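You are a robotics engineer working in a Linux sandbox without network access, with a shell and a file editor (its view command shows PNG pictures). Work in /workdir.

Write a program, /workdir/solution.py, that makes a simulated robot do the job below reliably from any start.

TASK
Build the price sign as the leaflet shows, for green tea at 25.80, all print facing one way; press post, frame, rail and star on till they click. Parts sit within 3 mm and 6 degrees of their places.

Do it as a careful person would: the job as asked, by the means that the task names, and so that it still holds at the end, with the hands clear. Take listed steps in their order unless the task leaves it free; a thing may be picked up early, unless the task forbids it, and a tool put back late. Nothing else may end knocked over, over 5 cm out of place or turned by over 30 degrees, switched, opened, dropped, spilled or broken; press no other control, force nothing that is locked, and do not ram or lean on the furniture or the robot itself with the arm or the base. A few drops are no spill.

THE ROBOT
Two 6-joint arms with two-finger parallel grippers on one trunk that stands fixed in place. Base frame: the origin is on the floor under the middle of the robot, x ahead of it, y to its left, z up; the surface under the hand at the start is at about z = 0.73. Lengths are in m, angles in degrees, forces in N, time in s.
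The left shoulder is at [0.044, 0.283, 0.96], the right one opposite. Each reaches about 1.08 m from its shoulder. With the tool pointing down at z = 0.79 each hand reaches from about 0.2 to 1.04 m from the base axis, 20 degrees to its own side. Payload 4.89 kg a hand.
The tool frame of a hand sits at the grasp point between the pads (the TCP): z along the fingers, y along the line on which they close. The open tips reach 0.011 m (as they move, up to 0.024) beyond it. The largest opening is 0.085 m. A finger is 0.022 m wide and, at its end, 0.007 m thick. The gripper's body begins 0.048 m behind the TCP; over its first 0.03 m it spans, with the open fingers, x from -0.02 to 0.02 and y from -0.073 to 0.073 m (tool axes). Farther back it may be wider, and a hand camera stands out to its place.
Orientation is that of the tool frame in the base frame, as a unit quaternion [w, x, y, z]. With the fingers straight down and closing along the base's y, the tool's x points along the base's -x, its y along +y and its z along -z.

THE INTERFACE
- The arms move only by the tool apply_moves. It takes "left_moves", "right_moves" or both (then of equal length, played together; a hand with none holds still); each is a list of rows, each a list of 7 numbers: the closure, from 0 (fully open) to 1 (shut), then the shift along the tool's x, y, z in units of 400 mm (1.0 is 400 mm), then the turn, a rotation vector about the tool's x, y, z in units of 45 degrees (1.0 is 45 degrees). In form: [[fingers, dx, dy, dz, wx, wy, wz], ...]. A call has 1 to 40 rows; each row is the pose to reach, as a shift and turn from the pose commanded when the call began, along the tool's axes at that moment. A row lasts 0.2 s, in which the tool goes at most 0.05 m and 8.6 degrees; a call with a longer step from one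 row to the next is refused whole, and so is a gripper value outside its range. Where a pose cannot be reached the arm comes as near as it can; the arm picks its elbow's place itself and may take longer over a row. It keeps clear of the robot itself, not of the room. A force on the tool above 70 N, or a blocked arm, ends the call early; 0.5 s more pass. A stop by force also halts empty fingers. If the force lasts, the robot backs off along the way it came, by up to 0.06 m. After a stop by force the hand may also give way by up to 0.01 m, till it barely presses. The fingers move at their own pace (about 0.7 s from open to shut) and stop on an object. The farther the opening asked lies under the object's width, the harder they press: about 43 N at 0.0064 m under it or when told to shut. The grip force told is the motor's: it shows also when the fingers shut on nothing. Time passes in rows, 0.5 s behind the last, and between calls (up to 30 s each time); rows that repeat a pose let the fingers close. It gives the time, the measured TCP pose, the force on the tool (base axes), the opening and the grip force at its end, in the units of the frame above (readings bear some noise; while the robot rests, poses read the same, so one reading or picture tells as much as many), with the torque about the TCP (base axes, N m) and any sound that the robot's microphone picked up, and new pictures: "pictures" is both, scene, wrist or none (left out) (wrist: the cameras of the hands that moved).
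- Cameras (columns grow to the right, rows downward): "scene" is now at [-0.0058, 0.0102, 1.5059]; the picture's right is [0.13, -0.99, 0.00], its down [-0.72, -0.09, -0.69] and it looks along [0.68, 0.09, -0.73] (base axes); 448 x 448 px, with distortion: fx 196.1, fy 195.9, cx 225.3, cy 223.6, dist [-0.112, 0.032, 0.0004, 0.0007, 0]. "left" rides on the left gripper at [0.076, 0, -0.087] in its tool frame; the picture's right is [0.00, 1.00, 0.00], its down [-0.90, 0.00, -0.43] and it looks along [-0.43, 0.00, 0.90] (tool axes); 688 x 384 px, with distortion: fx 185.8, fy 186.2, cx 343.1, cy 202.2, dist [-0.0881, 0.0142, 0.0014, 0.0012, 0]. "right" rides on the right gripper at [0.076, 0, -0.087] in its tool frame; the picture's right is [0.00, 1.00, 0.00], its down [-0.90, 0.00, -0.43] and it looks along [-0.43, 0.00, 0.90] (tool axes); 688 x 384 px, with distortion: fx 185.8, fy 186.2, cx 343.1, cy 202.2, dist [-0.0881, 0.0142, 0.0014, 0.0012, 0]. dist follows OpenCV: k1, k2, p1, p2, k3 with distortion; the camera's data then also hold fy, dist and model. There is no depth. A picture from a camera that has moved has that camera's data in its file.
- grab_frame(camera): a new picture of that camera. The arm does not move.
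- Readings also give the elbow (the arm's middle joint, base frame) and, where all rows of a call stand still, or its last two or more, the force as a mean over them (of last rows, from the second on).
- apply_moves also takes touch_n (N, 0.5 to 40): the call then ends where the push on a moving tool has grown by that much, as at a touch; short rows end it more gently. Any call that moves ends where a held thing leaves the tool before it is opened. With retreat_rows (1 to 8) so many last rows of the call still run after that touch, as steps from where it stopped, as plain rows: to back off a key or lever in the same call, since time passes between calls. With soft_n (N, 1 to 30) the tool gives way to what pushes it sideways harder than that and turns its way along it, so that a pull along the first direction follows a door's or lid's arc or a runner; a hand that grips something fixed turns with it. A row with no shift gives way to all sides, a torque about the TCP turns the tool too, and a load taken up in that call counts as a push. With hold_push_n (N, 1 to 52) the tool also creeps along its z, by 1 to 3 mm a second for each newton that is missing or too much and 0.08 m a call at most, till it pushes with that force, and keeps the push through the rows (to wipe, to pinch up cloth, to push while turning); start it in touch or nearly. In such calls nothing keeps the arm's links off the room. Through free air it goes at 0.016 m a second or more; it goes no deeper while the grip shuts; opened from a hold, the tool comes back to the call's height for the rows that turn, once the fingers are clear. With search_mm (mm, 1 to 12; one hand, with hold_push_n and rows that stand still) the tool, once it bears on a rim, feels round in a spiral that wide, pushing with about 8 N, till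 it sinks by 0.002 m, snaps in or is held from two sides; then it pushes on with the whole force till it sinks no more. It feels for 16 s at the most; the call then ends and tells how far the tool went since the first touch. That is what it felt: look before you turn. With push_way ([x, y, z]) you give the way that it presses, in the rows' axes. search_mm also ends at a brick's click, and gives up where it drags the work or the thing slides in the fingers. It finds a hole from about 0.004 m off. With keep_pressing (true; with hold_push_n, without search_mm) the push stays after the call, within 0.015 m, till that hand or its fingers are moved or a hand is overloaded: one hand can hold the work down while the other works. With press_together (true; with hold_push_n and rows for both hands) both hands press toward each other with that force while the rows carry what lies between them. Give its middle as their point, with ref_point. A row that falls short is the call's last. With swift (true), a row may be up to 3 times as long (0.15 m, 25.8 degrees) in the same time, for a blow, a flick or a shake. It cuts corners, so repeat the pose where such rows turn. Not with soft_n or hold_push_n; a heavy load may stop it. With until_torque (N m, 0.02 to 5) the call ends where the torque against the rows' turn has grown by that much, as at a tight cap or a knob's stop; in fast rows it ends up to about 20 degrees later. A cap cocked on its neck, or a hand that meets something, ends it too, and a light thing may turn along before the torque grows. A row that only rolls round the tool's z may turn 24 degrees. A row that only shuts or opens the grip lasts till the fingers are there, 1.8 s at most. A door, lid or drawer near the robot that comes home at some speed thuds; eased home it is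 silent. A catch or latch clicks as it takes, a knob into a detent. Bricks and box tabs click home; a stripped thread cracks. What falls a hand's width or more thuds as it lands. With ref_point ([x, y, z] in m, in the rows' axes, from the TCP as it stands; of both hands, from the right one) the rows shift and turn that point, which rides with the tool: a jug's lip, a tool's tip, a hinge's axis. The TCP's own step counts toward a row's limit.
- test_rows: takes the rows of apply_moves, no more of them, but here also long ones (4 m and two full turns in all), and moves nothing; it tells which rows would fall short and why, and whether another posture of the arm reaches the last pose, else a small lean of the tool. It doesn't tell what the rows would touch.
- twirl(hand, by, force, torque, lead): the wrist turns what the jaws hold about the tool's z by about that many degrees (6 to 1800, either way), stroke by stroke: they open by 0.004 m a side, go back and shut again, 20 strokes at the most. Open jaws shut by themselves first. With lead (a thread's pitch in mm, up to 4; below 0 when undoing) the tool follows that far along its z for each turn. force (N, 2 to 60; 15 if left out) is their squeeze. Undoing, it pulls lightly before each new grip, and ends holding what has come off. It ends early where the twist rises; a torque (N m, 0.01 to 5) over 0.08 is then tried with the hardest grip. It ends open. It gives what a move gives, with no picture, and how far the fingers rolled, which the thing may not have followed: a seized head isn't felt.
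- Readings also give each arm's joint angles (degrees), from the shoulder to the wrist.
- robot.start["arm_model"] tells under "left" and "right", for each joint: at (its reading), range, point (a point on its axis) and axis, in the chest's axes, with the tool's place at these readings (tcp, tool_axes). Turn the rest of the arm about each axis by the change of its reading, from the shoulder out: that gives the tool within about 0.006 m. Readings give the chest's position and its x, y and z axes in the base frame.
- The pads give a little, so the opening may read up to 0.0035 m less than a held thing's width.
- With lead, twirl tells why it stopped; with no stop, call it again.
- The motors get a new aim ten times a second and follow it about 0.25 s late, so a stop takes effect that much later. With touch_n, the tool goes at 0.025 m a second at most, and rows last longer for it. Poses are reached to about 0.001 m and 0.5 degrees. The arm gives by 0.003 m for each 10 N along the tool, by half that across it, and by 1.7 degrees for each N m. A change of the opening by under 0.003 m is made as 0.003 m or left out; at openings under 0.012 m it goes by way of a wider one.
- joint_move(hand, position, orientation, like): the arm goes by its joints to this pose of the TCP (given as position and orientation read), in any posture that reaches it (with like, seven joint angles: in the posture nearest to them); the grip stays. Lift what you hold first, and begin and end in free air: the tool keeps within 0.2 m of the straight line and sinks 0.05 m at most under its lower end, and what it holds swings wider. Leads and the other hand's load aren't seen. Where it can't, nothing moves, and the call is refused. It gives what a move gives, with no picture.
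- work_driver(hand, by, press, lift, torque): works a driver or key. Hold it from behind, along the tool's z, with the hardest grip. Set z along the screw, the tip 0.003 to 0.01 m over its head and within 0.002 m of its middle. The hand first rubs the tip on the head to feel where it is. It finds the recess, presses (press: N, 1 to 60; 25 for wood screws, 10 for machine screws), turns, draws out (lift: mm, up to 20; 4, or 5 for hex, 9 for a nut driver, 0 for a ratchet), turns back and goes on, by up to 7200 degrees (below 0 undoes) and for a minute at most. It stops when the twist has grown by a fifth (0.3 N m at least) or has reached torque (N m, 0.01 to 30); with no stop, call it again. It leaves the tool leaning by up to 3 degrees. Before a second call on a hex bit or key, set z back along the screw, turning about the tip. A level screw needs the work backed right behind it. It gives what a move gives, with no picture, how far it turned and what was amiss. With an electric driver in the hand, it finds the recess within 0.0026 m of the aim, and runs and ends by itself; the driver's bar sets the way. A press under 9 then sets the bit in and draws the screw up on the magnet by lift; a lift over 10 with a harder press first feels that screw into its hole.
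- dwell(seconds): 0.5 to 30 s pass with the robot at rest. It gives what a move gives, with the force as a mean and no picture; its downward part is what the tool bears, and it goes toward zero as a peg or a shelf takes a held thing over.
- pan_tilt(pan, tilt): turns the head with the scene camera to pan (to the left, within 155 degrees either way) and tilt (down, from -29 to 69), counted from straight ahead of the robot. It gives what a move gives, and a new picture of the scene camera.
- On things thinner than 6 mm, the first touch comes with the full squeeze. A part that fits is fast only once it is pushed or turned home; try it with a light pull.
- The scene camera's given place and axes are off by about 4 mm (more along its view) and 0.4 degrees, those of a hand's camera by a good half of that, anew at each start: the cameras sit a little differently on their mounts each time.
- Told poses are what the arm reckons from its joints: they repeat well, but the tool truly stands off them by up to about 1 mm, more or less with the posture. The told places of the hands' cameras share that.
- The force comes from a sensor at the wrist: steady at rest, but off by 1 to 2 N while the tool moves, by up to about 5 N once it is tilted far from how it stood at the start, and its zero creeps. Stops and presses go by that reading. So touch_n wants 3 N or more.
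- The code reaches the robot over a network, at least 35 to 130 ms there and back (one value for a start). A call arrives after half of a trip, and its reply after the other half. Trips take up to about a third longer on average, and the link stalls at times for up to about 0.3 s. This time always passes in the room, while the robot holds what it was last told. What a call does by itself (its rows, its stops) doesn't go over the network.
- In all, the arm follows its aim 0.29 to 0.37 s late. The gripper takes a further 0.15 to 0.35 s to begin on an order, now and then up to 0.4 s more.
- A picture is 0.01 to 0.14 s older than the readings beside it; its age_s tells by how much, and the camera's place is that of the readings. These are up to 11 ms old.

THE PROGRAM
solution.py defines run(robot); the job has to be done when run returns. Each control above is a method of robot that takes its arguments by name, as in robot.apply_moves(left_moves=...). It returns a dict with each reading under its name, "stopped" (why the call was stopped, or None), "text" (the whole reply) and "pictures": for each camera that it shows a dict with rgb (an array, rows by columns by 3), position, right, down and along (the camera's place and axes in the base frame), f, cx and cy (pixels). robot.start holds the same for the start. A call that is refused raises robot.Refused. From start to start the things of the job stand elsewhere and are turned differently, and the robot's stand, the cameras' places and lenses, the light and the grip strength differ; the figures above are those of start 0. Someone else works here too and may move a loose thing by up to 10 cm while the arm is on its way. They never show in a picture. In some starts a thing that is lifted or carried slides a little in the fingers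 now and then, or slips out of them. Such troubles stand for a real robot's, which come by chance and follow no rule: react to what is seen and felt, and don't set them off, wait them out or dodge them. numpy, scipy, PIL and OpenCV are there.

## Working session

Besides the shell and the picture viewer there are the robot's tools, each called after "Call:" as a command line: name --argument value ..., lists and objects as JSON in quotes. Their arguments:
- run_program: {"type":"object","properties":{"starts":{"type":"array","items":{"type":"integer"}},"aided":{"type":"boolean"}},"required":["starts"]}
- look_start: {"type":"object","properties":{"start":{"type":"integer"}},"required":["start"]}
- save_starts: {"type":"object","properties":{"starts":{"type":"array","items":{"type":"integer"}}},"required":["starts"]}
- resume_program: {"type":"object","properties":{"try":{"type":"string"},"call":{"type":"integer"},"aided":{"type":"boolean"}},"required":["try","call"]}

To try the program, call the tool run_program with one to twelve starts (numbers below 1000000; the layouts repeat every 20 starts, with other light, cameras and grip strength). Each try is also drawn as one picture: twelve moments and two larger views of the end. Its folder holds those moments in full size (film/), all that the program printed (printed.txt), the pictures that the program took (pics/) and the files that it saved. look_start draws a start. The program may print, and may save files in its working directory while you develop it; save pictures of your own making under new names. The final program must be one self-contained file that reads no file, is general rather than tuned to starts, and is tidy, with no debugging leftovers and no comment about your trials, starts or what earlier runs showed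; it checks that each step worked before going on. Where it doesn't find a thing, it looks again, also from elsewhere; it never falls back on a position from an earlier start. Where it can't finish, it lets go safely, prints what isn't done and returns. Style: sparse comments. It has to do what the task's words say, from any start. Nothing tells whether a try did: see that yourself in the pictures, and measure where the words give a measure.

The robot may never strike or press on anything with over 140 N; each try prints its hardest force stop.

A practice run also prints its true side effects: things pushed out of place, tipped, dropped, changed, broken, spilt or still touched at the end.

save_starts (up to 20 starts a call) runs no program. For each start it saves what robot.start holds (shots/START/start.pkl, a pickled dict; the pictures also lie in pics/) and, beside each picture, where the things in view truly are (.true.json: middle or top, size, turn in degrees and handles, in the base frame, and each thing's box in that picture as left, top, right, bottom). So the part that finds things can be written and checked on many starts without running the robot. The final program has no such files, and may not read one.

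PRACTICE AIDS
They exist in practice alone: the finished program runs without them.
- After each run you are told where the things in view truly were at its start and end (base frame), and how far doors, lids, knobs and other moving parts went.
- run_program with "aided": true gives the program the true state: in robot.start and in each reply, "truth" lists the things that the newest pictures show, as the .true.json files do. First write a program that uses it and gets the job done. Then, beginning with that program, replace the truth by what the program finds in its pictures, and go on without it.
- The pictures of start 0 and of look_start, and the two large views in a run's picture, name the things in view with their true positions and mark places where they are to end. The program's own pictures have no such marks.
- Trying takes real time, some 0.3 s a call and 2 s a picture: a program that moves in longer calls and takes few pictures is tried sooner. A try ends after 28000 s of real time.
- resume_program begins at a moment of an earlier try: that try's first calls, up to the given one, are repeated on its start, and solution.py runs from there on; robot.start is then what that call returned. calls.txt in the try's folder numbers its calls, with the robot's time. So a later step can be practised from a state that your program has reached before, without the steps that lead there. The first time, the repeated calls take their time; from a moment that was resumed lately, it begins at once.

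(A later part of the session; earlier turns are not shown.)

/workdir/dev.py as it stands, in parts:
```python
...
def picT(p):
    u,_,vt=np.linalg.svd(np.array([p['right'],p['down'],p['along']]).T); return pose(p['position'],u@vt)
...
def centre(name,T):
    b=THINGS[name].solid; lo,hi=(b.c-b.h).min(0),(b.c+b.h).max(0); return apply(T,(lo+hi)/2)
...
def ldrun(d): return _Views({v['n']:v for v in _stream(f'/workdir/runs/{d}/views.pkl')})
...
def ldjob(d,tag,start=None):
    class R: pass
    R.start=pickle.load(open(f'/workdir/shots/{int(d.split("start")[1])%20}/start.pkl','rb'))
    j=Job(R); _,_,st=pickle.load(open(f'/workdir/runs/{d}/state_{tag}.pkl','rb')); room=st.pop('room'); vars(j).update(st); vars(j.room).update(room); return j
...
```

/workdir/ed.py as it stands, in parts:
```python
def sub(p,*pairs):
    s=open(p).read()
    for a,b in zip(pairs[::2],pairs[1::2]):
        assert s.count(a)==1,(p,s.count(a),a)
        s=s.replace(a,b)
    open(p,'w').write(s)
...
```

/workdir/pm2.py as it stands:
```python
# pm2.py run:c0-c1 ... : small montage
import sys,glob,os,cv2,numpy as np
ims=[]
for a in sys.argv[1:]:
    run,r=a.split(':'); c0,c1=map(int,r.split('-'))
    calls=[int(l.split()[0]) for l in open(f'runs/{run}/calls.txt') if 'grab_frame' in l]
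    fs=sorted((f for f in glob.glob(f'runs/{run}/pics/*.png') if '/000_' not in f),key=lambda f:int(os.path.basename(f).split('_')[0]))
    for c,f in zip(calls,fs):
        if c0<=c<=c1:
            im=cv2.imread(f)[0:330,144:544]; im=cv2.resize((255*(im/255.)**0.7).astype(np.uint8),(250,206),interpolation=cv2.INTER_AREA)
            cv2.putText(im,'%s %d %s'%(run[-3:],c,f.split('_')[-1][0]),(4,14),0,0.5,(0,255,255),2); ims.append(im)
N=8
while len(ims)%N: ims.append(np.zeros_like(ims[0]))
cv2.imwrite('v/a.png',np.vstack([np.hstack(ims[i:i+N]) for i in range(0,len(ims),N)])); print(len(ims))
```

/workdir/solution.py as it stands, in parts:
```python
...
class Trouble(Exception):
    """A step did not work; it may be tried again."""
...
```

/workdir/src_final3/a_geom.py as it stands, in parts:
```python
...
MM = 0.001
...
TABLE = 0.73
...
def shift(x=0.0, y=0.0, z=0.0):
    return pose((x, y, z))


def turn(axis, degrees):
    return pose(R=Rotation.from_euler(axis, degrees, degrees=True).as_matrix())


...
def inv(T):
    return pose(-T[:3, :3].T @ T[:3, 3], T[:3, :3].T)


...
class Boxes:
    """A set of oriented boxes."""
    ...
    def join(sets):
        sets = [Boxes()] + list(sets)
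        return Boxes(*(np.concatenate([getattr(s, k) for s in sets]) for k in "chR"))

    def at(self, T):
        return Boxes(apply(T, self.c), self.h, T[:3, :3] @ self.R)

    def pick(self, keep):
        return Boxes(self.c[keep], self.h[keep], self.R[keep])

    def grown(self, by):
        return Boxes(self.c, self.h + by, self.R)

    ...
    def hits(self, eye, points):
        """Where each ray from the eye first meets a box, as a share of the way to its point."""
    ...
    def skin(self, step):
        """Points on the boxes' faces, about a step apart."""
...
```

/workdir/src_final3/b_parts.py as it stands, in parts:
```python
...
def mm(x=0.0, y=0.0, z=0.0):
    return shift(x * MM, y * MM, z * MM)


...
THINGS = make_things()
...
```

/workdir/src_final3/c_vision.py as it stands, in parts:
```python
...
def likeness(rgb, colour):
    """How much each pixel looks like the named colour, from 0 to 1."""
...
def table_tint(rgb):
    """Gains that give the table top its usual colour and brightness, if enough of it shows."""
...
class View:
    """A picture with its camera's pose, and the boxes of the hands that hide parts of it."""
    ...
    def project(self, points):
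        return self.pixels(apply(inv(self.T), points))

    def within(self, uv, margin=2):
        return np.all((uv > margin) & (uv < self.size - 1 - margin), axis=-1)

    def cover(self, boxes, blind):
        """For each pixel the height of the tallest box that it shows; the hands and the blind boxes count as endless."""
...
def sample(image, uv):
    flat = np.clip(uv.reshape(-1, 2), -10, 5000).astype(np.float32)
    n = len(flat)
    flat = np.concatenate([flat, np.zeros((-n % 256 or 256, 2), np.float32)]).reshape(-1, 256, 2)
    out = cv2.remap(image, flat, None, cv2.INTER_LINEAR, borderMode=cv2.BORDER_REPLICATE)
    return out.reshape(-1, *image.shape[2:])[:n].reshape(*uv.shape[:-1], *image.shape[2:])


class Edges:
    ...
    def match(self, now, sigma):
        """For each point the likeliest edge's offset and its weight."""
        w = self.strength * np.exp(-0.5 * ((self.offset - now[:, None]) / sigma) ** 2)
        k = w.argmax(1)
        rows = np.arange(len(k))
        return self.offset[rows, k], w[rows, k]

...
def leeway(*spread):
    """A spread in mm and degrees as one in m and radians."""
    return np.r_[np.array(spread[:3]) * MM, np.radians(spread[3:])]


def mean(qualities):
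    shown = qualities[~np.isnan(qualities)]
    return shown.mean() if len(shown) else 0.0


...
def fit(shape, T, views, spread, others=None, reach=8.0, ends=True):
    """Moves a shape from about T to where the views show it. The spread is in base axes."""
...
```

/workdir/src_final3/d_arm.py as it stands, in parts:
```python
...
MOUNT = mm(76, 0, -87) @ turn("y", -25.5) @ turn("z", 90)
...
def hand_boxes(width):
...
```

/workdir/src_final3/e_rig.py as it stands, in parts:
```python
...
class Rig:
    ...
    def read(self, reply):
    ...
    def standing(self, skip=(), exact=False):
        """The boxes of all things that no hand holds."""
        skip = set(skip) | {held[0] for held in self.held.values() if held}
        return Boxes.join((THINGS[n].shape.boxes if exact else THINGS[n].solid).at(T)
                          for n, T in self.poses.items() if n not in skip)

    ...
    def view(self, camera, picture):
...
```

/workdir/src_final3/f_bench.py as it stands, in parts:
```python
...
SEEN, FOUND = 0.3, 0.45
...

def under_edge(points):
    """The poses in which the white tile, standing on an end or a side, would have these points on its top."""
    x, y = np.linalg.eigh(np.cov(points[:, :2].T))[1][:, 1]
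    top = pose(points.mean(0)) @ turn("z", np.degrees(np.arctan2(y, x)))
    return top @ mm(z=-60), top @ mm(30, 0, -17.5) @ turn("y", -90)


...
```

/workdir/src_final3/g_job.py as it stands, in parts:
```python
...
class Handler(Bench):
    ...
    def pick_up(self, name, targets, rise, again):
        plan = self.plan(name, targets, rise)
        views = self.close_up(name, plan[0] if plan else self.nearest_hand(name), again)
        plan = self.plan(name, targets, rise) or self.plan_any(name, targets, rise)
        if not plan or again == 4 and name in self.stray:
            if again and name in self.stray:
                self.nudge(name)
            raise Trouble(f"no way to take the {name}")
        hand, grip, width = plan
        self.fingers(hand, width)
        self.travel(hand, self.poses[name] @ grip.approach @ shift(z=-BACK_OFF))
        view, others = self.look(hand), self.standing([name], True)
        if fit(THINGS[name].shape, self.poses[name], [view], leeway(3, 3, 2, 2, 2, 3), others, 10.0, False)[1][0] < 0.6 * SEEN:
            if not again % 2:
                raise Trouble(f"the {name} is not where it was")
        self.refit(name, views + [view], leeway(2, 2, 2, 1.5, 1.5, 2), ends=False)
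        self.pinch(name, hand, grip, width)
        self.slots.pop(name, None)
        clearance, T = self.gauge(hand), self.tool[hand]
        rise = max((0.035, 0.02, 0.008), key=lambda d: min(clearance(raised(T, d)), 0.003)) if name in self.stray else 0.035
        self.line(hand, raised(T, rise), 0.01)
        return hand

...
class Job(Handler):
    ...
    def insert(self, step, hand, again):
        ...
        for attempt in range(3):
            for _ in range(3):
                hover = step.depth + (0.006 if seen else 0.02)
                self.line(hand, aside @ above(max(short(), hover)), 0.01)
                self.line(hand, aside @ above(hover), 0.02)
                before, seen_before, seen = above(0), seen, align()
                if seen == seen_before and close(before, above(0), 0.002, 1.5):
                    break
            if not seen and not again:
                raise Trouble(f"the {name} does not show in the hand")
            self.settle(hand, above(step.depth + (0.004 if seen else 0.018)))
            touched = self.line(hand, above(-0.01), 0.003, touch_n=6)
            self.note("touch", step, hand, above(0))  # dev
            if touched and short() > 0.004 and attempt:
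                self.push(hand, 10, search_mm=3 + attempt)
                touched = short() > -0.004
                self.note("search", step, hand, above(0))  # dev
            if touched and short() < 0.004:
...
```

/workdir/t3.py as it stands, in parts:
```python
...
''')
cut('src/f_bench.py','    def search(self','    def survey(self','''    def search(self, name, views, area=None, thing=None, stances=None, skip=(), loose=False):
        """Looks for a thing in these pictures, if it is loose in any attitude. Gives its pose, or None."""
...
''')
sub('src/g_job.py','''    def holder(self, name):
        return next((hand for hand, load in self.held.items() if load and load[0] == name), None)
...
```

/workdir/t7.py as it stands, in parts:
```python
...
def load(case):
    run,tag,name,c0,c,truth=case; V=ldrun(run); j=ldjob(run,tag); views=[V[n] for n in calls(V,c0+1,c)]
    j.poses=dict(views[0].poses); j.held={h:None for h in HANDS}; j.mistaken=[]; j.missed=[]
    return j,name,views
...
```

```bash
cd /workdir && rm -rf src_ctx11 && cp -r src src_ctx11 && python3 - <<'P'
from ed import *
sub('src/f_bench.py','''def under_edge(points):''','''def end_contrast(name, T, view, others):
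    """How much more of a part's colour shows just inside its ends than just beyond them; 1 if no end is in view."""
    thing, eye = THINGS[name], view.T[:3, 3]
    colour, axis = next(iter(thing.colours)), np.ptp(thing.skin, axis=0).argmax()
    own, contrasts = thing.shape.boxes.pick(thing.shape.colours == colour).at(T), [1.0]
    inside = Boxes(own.c, np.maximum(own.h - 0.004, 1e-4), own.R).skin(0.004)
    for way in (T[:3, axis], -T[:3, axis]):
        pairs = np.stack([inside, inside + 0.016 * way])
        uv = view.project(pairs)
        free = np.isinf(Boxes.join([others, view.hidden]).grown(0.003).hits(eye, pairs.reshape(-1, 3))).reshape(2, -1)
        seen = (view.within(uv) & free).all(0) & np.isinf(own.grown(0.004).hits(eye, pairs[1]))
        if seen.sum() > 5:
            contrasts.append(-np.diff(likeness(sample(view.rgb, uv[:, seen]), colour).mean(1))[0])
    return min(contrasts)


def under_edge(points):''')
P
sed -n 60,179p src/a_geom.py | grep -n "def hits" -A22
cat > t35.py <<'P'
from dev import *
import re,os,collections
from multiprocessing import Pool
def one(run):
    V=ldrun(run); out=[]
    lines=open(f'runs/{run}/log.txt').read().split('\n')
    job=ldjob(run,'end') if os.path.exists(f'runs/{run}/state_end.pkl') else None
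    if job is None: return out
    for i,l in enumerate(lines):
        m=re.match(r'\[(\d+)\] took (\S+) (\S+)',l)
        if not m: continue
        call,name,hand=int(m[1]),m[2],m[3]
        ns=[n for n,d in dict.items(V) if (d['call'] if isinstance(d,dict) else d.call)<call]
        if not ns: continue
        v=V[max(ns)]
        if v.hand!=hand or any(v.held.values()): continue
        job.poses=dict(v.poses); job.held=dict(v.held)
        others=job.standing([name],True); T=v.poses[name]
        ax=np.eye(3)[np.ptp(THINGS[name].skin,axis=0).argmax()]
        out.append((run,name,v.n,abs(T[2,2])>0.95,np.array([end_contrast(name,T@mm(*ax*dx),v,others) for dx in (0,15,-15,25,-25,50,-50,90,-90)])))
    return out
runs=[os.path.basename(d) for p in ('021','022','023','025','027','033') for d in sorted(glob.glob(f'runs/{p}_*'))]
with Pool(2) as p: R=sum(p.map(one,runs),[])
pickle.dump(R,open('ends.pkl','wb'))
for name in ['foot','post','frame','2','5','.','8','0','yuan','card','rail','star']:
  for up in (True,False):
    A=np.array([r[4] for r in R if r[1]==name and r[3]==up])
    if len(A): print(name,up,len(A),'true lowest',np.sort(A[:,0])[:5].round(2),'| caught',(A[:,1:]<0.25).mean(0).round(2))
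P
time python3 t35.py
```

```text
60:    def hits(self, eye, points):
61-        """Where each ray from the eye first meets a box, as a share of the way to its point."""
62-        if not len(self.c):
63-            return np.full(len(points), np.inf)
64-        o = (eye - self.c)[:, None] @ self.R
65-        d = (points - eye)[None] @ self.R
66-        d = 1 / np.where(np.abs(d) < 1e-12, 1e-12, d)
67-        a, b = (-self.h[:, None] - o) * d, (self.h[:, None] - o) * d
68-        near, far = np.minimum(a, b).max(2), np.maximum(a, b).min(2)
69-        return np.where((near <= far) & (near > 0), near, np.inf).min(0)
70-
71-    def near(self, point, radius):
72-        return self.pick(np.linalg.norm(self.c - point, axis=1) < radius + np.linalg.norm(self.h, axis=1))
73-
74-    def skin(self, step):
75-        """Points on the boxes' faces, about a step apart."""
76-        out = []
77-        for c, h, R in zip(self.c, self.h, self.R):
78-            g = np.stack(np.meshgrid(*(np.linspace(-1, 1, int(np.ceil(2 * k / step)) + 1) for k in h)), -1)
79-            g = g.reshape(-1, 3)
80-            out.append(c + (g[np.abs(g).max(1) > 0.999] * h) @ R.T)
81-        return np.concatenate(out)
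82-
foot True 48 true lowest [0.32 0.82 0.92 0.94 0.95] | caught [1. 1. 1. 1. 1. 1. 1. 1.]
post False 54 true lowest [-0. -0. -0. -0. -0.] | caught [0.15 0.54 0.17 0.52 0.26 0.52 0.22 0.5 ]
frame True 43 true lowest [0.77 0.77 0.78 0.78 0.8 ] | caught [0.77 0.14 0.74 0.74 0.02 0.05 0.14 0.16]
frame False 6 true lowest [0.94 0.99 0.99 1.   1.  ] | caught [0.83 1.   1.   1.   0.83 1.   1.   1.  ]
2 True 43 true lowest [1. 1. 1. 1. 1.] | caught [0. 0. 0. 0. 0. 0. 0. 0.]
2 False 7 true lowest [0.67 0.67 0.81 1.   1.  ] | caught [0.71 0.86 0.71 0.86 0.86 0.57 0.86 0.71]
5 True 43 true lowest [1. 1. 1. 1. 1.] | caught [0. 0. 0. 0. 0. 0. 0. 0.]
5 False 10 true lowest [0.44 0.72 1.   1.   1.  ] | caught [0.8 0.8 0.8 0.9 0.6 0.9 0.6 0.8]
. True 48 true lowest [1. 1. 1. 1. 1.] | caught [0.   0.02 0.   0.   0.02 0.   0.   0.  ]
. False 16 true lowest [1. 1. 1. 1. 1.] | caught [1.   1.   1.   0.94 0.94 0.69 0.88 0.44]
8 True 45 true lowest [1. 1. 1. 1. 1.] | caught [0. 0. 0. 0. 0. 0. 0. 0.]
8 False 3 true lowest [1. 1. 1.] | caught [0.67 1.   0.67 0.33 0.67 0.33 0.33 0.33]
0 True 44 true lowest [1. 1. 1. 1. 1.] | caught [0. 0. 0. 0. 0. 0. 0. 0.]
0 False 1 true lowest [0.71] | caught [1. 1. 1. 1. 0. 0. 1. 1.]
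yuan True 47 true lowest [1. 1. 1. 1. 1.] | caught [0. 0. 0. 0. 0. 0. 0. 0.]
yuan False 14 true lowest [0.16 0.4  0.56 0.87 0.97] | caught [0.71 0.86 0.93 0.86 0.71 0.79 0.64 0.79]
card True 51 true lowest [0.36 0.42 0.44 0.49 0.53] | caught [0.24 0.98 0.   0.02 0.   0.02 0.   0.  ]
card False 10 true lowest [1. 1. 1. 1. 1.] | caught [1.  0.8 1.  0.8 0.9 0.7 0.9 0.8]
rail True 51 true lowest [0.35 0.5  0.55 0.55 0.57] | caught [0.33 0.67 0.33 0.67 0.33 0.65 0.33 0.67]
rail False 7 true lowest [1. 1. 1. 1. 1.] | caught [0.57 0.57 0.71 0.57 0.71 0.57 0.71 0.57]
star True 48 true lowest [-0.   -0.    0.94  1.    1.  ] | caught [0.06 0.06 0.06 0.06 0.04 0.04 0.96 0.02]
star False 11 true lowest [1. 1. 1. 1. 1.] | caught [0.64 0.36 0.55 0.36 0.64 0.27 0.73 0.27]
real	3m8.686s
user	5m19.191s
sys	0m25.179s
```

```bash
cd /workdir && cat > t37.py <<'P'
from dev import *
import os,copy
from multiprocessing import Pool
R=[r for r in pickle.load(open('ends.pkl','rb')) if r[1] in ('rail','post','foot') and (r[3] or r[1]=='post')]
def warped(v,T,name,d):
    ax=T[:3,np.ptp(THINGS[name].skin,axis=0).argmax()]; z=TABLE+{'rail':0.0157,'post':0.015,'foot':0.011}[name]
    H,W=v.rgb.shape[:2]; uv=np.stack(np.meshgrid(np.arange(W),np.arange(H)),-1).reshape(-1,1,2).astype(np.float64)
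    K=np.array([[v.f[0],0,v.centre[0]],[0,v.f[1],v.centre[1]],[0,0,1]])
    n=cv2.undistortPointsIter(uv,K,v.dist,None,None,(3,30,1e-6)).reshape(-1,2); ray=np.c_[n,np.ones(len(n))]@v.T[:3,:3].T
    s=(z-v.T[2,3])/np.minimum(ray[:,2],-1e-3); P=v.T[:3,3]+ray*s[:,None]-ax*d*MM
    src=v.project(P).reshape(H,W,2); hand=(v.rgb.max(-1)<60)&(v.cover(Boxes(),Boxes())>1)
    im=sample(v.rgb,src); bad=(sample(hand.astype(np.float32),src)>0)|~v.within(src)
    im[bad]=(76,95,75); im[hand]=v.rgb[hand]
    w=copy.copy(v); w.rgb=im; return w
def one(r):
    run,name,n=r[:3]; v=ldrun(run)[n]; job=ldjob(run,'end'); job.poses=dict(v.poses); job.held=dict(v.held)
    others=job.standing([name],True); T=v.poses[name]; out=[]
    for d in (0,15,-15,30,-30,60,-60,90,-90):
        w=warped(v,T,name,d) if d else v
        q=[fit(THINGS[name].shape,T,[w],leeway(3,3,2,2,2,3),others,10.0,e)[1][0] for e in (False,True)]
        out.append(q+[end_contrast(name,T,w,others)])
    return name,np.array(out)
with Pool(2) as p: O=p.map(one,[r for k,r in enumerate(R) if r[1]=='rail' or k%3==0])
pickle.dump(O,open('ends2.pkl','wb'))
np.set_printoptions(precision=2)
for name in ('foot','post','rail'):
    A=np.array([o[1] for o in O if o[0]==name]); ratio=A[...,1]/A[...,0]
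    print(name,len(A),'old',(A[...,0]<0.18).mean(0),'\n  ratio<.6',(ratio<0.6).mean(0),'\n  ratio<.7',(ratio<0.7).mean(0),'\n  contrast',(A[...,2]<0.25).mean(0))
P
time python3 t37.py
```

```text
foot 24 old [0.   0.   0.   0.04 0.12 0.29 0.12 0.92 0.96] 
  ratio<.6 [0.   1.   0.92 1.   1.   1.   0.92 1.   0.92] 
  ratio<.7 [0.   1.   0.92 1.   1.   1.   0.96 1.   0.92] 
  contrast [0. 1. 1. 1. 1. 1. 1. 1. 1.]
post 9 old [0.   0.   0.22 0.22 0.33 0.89 1.   1.   0.89] 
  ratio<.6 [0.   0.56 0.44 0.67 0.78 0.67 0.56 0.56 0.67] 
  ratio<.7 [0.   0.56 0.67 0.67 0.78 0.67 0.67 0.78 0.67] 
  contrast [0.11 0.44 0.33 0.44 0.44 0.44 0.44 0.44 0.44]
rail 51 old [0. 0. 0. 0. 0. 0. 0. 0. 0.] 
  ratio<.6 [0.   0.98 0.96 0.98 0.94 0.9  0.92 0.86 0.76] 
  ratio<.7 [0.   1.   0.98 1.   0.98 1.   0.98 0.94 0.92] 
  contrast [0.   0.94 0.94 0.9  0.94 0.94 0.94 0.94 0.94]/workdir/t37.py:27: RuntimeWarning: invalid value encountered in divide
  A=np.array([o[1] for o in O if o[0]==name]); ratio=A[...,1]/A[...,0]

real	2m26.851s
user	4m17.114s
sys	0m5.964s
```

```bash
cd /workdir && cp src_ctx11/f_bench.py src/f_bench.py && python3 - <<'P'
from ed import *
sub('src/g_job.py','''        if fit(THINGS[name].shape, self.poses[name], [view], leeway(3, 3, 2, 2, 2, 3), others, 10.0, False)[1][0] < 0.6 * SEEN:
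            if not again % 2:
                raise Trouble(f"the {name} is not where it was")
''','''        whole, ends = (fit(THINGS[name].shape, self.poses[name], [view], leeway(3, 3, 2, 2, 2, 3), others, 10.0, apart)[1][0]
                       for apart in (False, True))
        if not again % 2 and (whole < 0.6 * SEEN or name in ("foot", "post", "rail") and ends < 0.68 * whole):
            raise Trouble(f"the {name} is not where it was")
'''.replace('apart','flag'))
sub('src/g_job.py','''            if not seen and not again:
''','''            if not seen and again < (4 if name == "rail" else 1):
''')
P
diff -r src_ctx11 src; grep -h "rail does not show" runs/0{2,3}*/log.txt | sort | uniq -c; ./build.sh final && python3 -m py_compile solution.py && grep -c "# dev" solution.py; awk 'length>130' solution.py | wc -l
cp -r src src_final4; cp solution.py solution_038.py
```

```text
diff -r src_ctx11/g_job.py src/g_job.py
251,253c251,254
<         if fit(THINGS[name].shape, self.poses[name], [view], leeway(3, 3, 2, 2, 2, 3), others, 10.0, False)[1][0] < 0.6 * SEEN:
<             if not again % 2:
<                 raise Trouble(f"the {name} is not where it was")
---
>         whole, ends = (fit(THINGS[name].shape, self.poses[name], [view], leeway(3, 3, 2, 2, 2, 3), others, 10.0, flag)[1][0]
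>                        for flag in (False, True))
>         if not again % 2 and (whole < 0.6 * SEEN or name in ("foot", "post", "rail") and ends < 0.68 * whole):
>             raise Trouble(f"the {name} is not where it was")
531c532
<             if not seen and not again:
---
>             if not seen and again < (4 if name == "rail" else 1):
0
0
```

Call:
run_program --starts '[123]'

```text
start 123: the program ran to its end; ended at 910 s after 495 calls; force stops 0; side effects: none; picture: runs/038_start123/film.png
truly, at the start (base frame, m): sign foot middle [0.664, 0.111, 0.746], turned -96.0 degrees; figure eight tile middle [0.606, -0.045, 0.768], turned -79.0 degrees; point tile middle [0.627, -0.151, 0.768], turned -79.0 degrees; figure two tile middle [0.637, -0.204, 0.768], turned -79.0 degrees; figure zero tile middle [0.665, -0.055, 0.79], turned -79.0 degrees; white currency tile middle [0.676, -0.112, 0.79], turned -79.0 degrees; figure five tile middle [0.699, -0.226, 0.79], turned -79.0 degrees; green tea card middle [0.714, 0.399, 0.766], turned -82.0 degrees; sign post middle [0.849, 0.133, 0.74], turned 76.0 degrees; sign frame middle [0.812, 0.321, 0.813], turned -91.0 degrees; top rail middle [0.577, 0.393, 0.743], turned -84.0 degrees; orange star middle [0.827, -0.169, 0.772], turned -90.0 degrees; figure six tile middle [0.648, -0.257, 0.768], turned -79.0 degrees; figure nine tile middle [0.687, -0.169, 0.79], turned -79.0 degrees; tile rack middle [0.654, -0.146, 0.752], turned -79.0 degrees; peach tea card middle [0.664, 0.391, 0.766], turned -82.0 degrees
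truly, at the end (base frame, m): sign foot middle [0.42, 0.118, 0.746], turned 180.0 degrees; figure eight tile middle [0.408, 0.134, 0.856], turned 180.0 degrees; point tile middle [0.44, 0.134, 0.856], turned -180.0 degrees; figure two tile middle [0.513, 0.134, 0.856], turned 180.0 degrees; figure zero tile middle [0.366, 0.134, 0.856], turned -180.0 degrees; white currency tile middle [0.324, 0.134, 0.856], turned 180.0 degrees; figure five tile middle [0.471, 0.134, 0.856], turned -180.0 degrees; green tea card middle [0.42, 0.104, 0.918], turned 180.0 degrees; sign post middle [0.42, 0.118, 0.779], turned 0.0 degrees; sign frame middle [0.42, 0.118, 0.874], turned -180.0 degrees; top rail middle [0.42, 0.104, 0.953], turned 180.0 degrees; orange star middle [0.42, 0.104, 0.987], turned -180.0 degrees; peach tea card middle [0.664, 0.392, 0.766], turned -82.0 degrees; figure six tile middle [0.647, -0.258, 0.768], turned -79.0 degrees; card rack middle [0.689, 0.395, 0.742], turned -82.0 degrees
```

```bash
cd /workdir && cat runs/038_start123/printed.txt; python3 pm2.py 038_start123:345-440
```

```text
32
```

View /workdir/v/a.png

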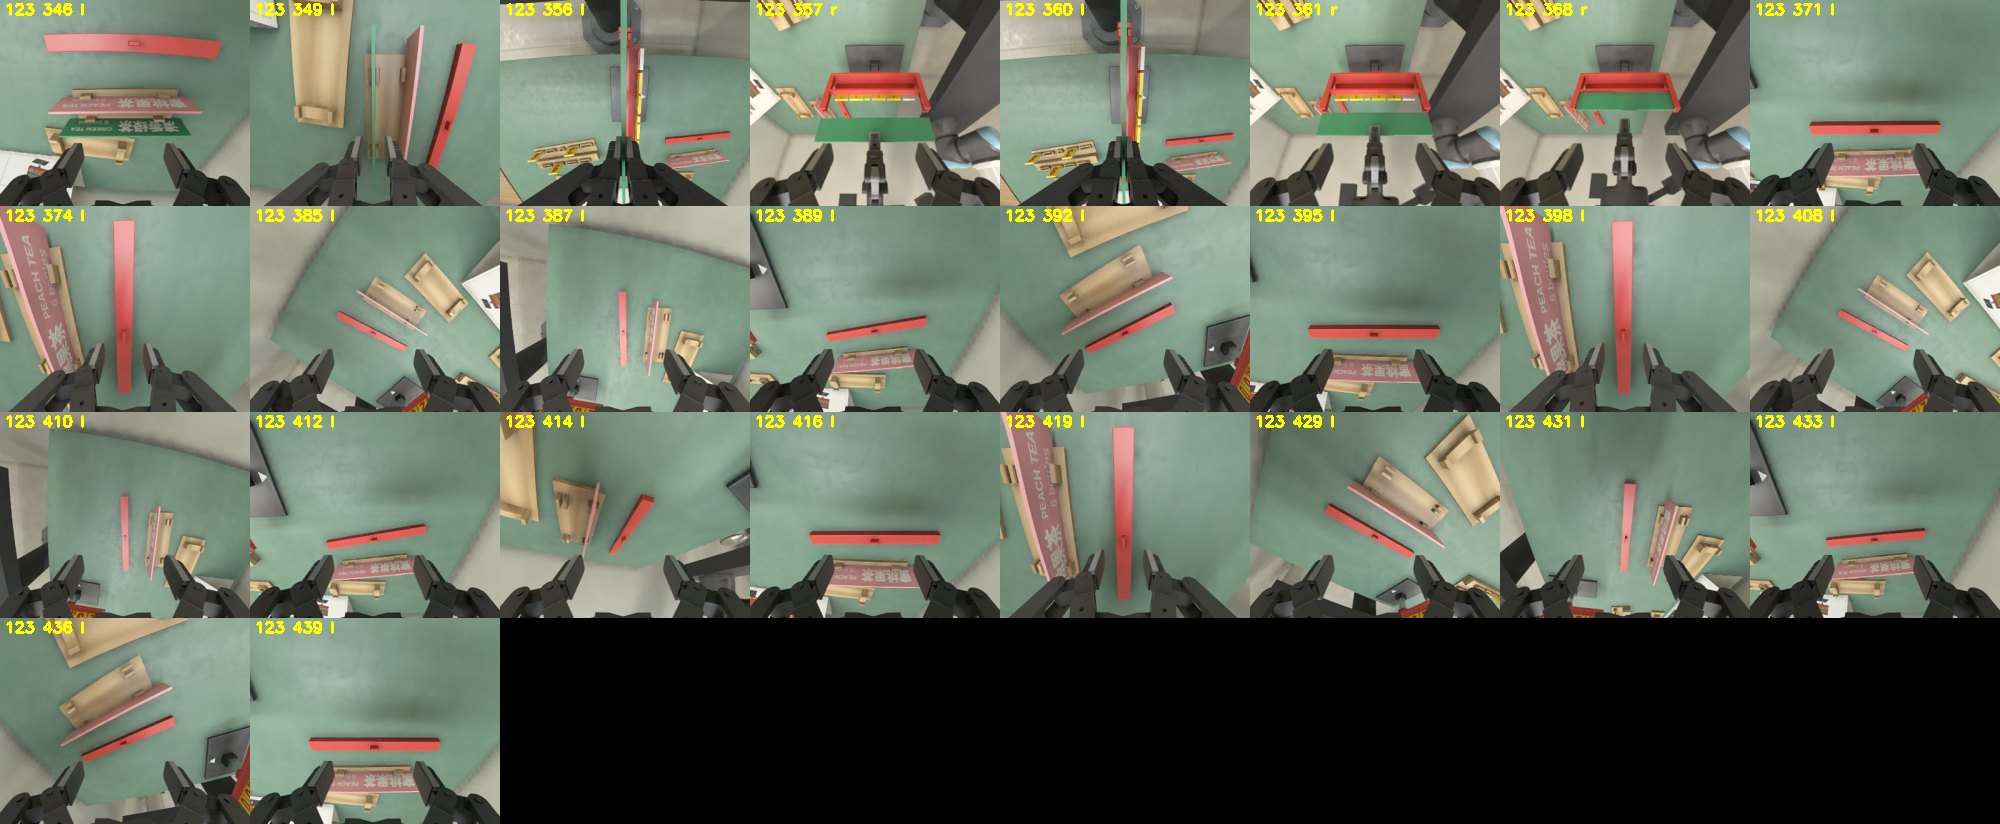

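```bash
cd /workdir && sed -n '372,386p;396,409p;417,430p;439,452p' runs/038_start123/calls.txt | awk '{printf "%s:%s:%s ",$1,$2,substr($4,1,1)} END{print ""}'; sed -n 1,130p src/e_rig.py; cat > t38.py <<'P'
from dev import *
def V(f):
    p=dict(json.load(open(f[:-3]+'json')),rgb=cv2.imread(f)[:,:,::-1].copy()); T=picT(p); tool=T@inv(MOUNT)
    g=table_tint(p['rgb']); return View(p,T,'left',tool,hand_boxes(0.043).at(tool),g)
a,b=V('runs/037_start123/pics/394_left.png'),V('runs/037_start123/pics/397_left.png')
T=shift(0.577,0.393,TABLE)@turn('z',96)
T,q=fit(THINGS['rail'].shape,T,[a],leeway(5,5,1,1,1,4)); print(T[:3,3],q)
print([fit(THINGS['rail'].shape,T,[b],leeway(3,3,2,2,2,3),None,10.0,e)[1][0] for e in (False,True)])
P
python3 t38.py
```

```text
372:659.8:a 373:663.5:a 374:663.6:g 375:664.5:a 376:666.9:a 377:669.0:a 378:670.4:a 379:673.5:a 380:675.0:d 381:676.9:a 382:681.2:a 383:687.0:a 384:690.6:a 385:690.7:g 386:693.4:a 396:716.5:a 397:720.1:a 398:720.2:g 399:721.1:a 400:723.5:a 401:725.3:a 402:726.8:a 403:729.5:a 404:731.1:d 405:732.9:a 406:739.5:a 407:743.2:a 408:743.2:g 409:745.9:a 417:767.6:a 418:771.2:a 419:771.2:g 420:772.1:a 421:774.6:a 422:776.6:a 423:778.1:a 424:780.5:a 425:782.1:d 426:784.1:a 427:791.1:a 428:795.0:a 429:795.0:g 430:798.0:a 439:819.5:g 440:821.0:a 441:824.8:a 442:824.9:g 443:825.8:a 444:828.2:a 445:829.7:a 446:831.1:a 447:837.0:a 448:840.4:a 449:840.4:g 450:840.5:g 451:842.1:a 452:842.9:a 


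# ---------------------------------------------------------------- moving and looking

class Trouble(Exception):
    """A step did not work; it may be tried again."""


class Dropped(Trouble):
    """What a hand held has left it."""


class SignMoved(Trouble):
    """The sign does not stand where it stood."""


def aimed(target, distance, yaw, pitch):
    """The tool pose whose camera looks at a point: toward this heading, raised by pitch from straight down."""
    T = turn("z", yaw) @ turn("y", 25.5 - pitch) @ DOWN
    return pose(np.array(target) - apply(T @ MOUNT, (0, 0, distance)), T[:3, :3])


def raised(T, by):
    return shift(z=by) @ T


def between(A, B, step, angle):
    """Poses on the straight way from A to B, ending with B."""
    v = untwist(inv(A) @ B)
    n = int(max(np.linalg.norm(v[:3]) / step, np.degrees(np.linalg.norm(v[3:])) / angle)) + 1
    return [A @ twist(v * (k + 1) / n) for k in range(n)]


class Rig:
    """The two arms with their cameras, and what is known of the things round them."""

    def __init__(self, robot):
        self.robot = robot
        start = robot.start
        chest = np.array(start["chest position"])
        self.arms = {h: Arm(start["arm_model"][h], chest, SIDE[h]) for h in HANDS}
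        self.tool, self.width, self.force, self.heard = {}, {}, {}, []
        self.read(start)
        self.closure = {h: float(np.clip(1 - self.width[h] / OPEN, 0, 1)) for h in HANDS}
        self.mount = {h: MOUNT for h in HANDS}
        self.bias = {h: [] for h in HANDS}
        self.tints = {}
        self.held = {h: None for h in HANDS}
        self.poses, self.home, self.slots, self.built = {}, {}, {}, []
        self.stray, self.unread, self.mistaken, self.missed, self.doubts = set(), set(), [], [], []
        self.room = Boxes([(0.6, 0, TABLE - 0.05)], [(0.5, 0.7, 0.05)])

    def read(self, reply):
        for h in HANDS:
            if h + "_position" in reply:
                w, x, y, z = reply[h + "_orientation"]
                self.tool[h] = pose(reply[h + "_position"], Rotation.from_quat([x, y, z, w]).as_matrix())
                self.width[h] = reply[h + "_width"]
                self.force[h] = np.array(reply[h + "_contact_force"])
        self.heard.append(str(reply.get("heard") or ""))
        self.reply = reply

    # ---- what is where

    def hand_at(self, hand):
        return hand_boxes(self.width[hand]).at(self.tool[hand])

    def holder(self, name):
        return next((hand for hand, load in self.held.items() if load and load[0] == name), None)

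    def carried(self, hand):
        return self.tool[hand] @ inv(self.held[hand][1])

    def standing(self, skip=(), exact=False):
        """The boxes of all things that no hand holds."""
        skip = set(skip) | {held[0] for held in self.held.values() if held}
        return Boxes.join((THINGS[n].shape.boxes if exact else THINGS[n].solid).at(T)
                          for n, T in self.poses.items() if n not in skip)

    def posture(self, hand):
        return self.arms[hand].solve(self.tool[hand], bend=0.0)

    def strain(self, hand, T):
        """How awkward a tool pose is for an arm; inf if it is out of reach."""
        q = self.arms[hand].solve(T)
        if q is None:
            return np.inf
        return -SIDE[hand] * T[1, 3] * 2 + 0.15 * abs(q[5]) + 0.4 * abs(q[4] - np.pi / 2) + max(0.7 - q[2], 0)

    def gauge(self, hand, width=None, skip=(), beside=None, loaded=True):
        """A function that gives the clearance (m) of the hand, its load and its arm at a tool pose.
        The other hand counts only if its pose is given as beside."""
        load = loaded and self.held[hand]
        skip = tuple(skip) + ((load[0],) if load else ())
        points = hand_boxes(self.width[hand] if width is None else width).skin(0.009)
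        if load:
            points = np.concatenate([points, apply(inv(load[1]), THINGS[load[0]].skin)])
        solids, balls = [self.room, self.standing(skip)], None
        if beside is not None:
            other = OTHER[hand]
            solids.append(hand_boxes(self.width[other]).at(beside))
            if self.held[other] and self.held[other][0] not in skip:
                solids.append(THINGS[self.held[other][0]].solid.at(beside @ inv(self.held[other][1])))
            q = self.arms[other].solve(beside, bend=0.0)
            balls = None if q is None else self.arms[other].links(q)
        solids = Boxes.join(solids)

        def clearance(T, bend=14.0):
            q = self.arms[hand].solve(T, bend)
            if q is None:
                return -1.0
            centres, radii = self.arms[hand].links(q)
            p = apply(T, points)
            gap = min(solids.near(T[:3, 3], 0.27).distance(p).min(), (solids.distance(centres) - radii).min())
            if balls:
                mine, size = np.concatenate([centres, p[::7]]), np.r_[radii, np.zeros(len(p[::7]))]
                gap = min(gap, (np.linalg.norm(mine[:, None] - balls[0], axis=2) - size[:, None] - balls[1]).min() - 0.01)
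            return gap

        return clearance

    # ---- moving

    def follow(self, hand, path, **options):
        """Runs the tool through these poses. Returns why it stopped, if it did."""
        while path:
            rows, base = [], inv(self.tool[hand])
            for T in path[:40]:
                v = untwist(base @ T)
                if np.linalg.norm(v[3:]) > 2.6:
[0.5765 0.3925 0.7287] [0.9075]
[np.float64(0.5426833804658592), np.float64(0.10078405637223099)]
```

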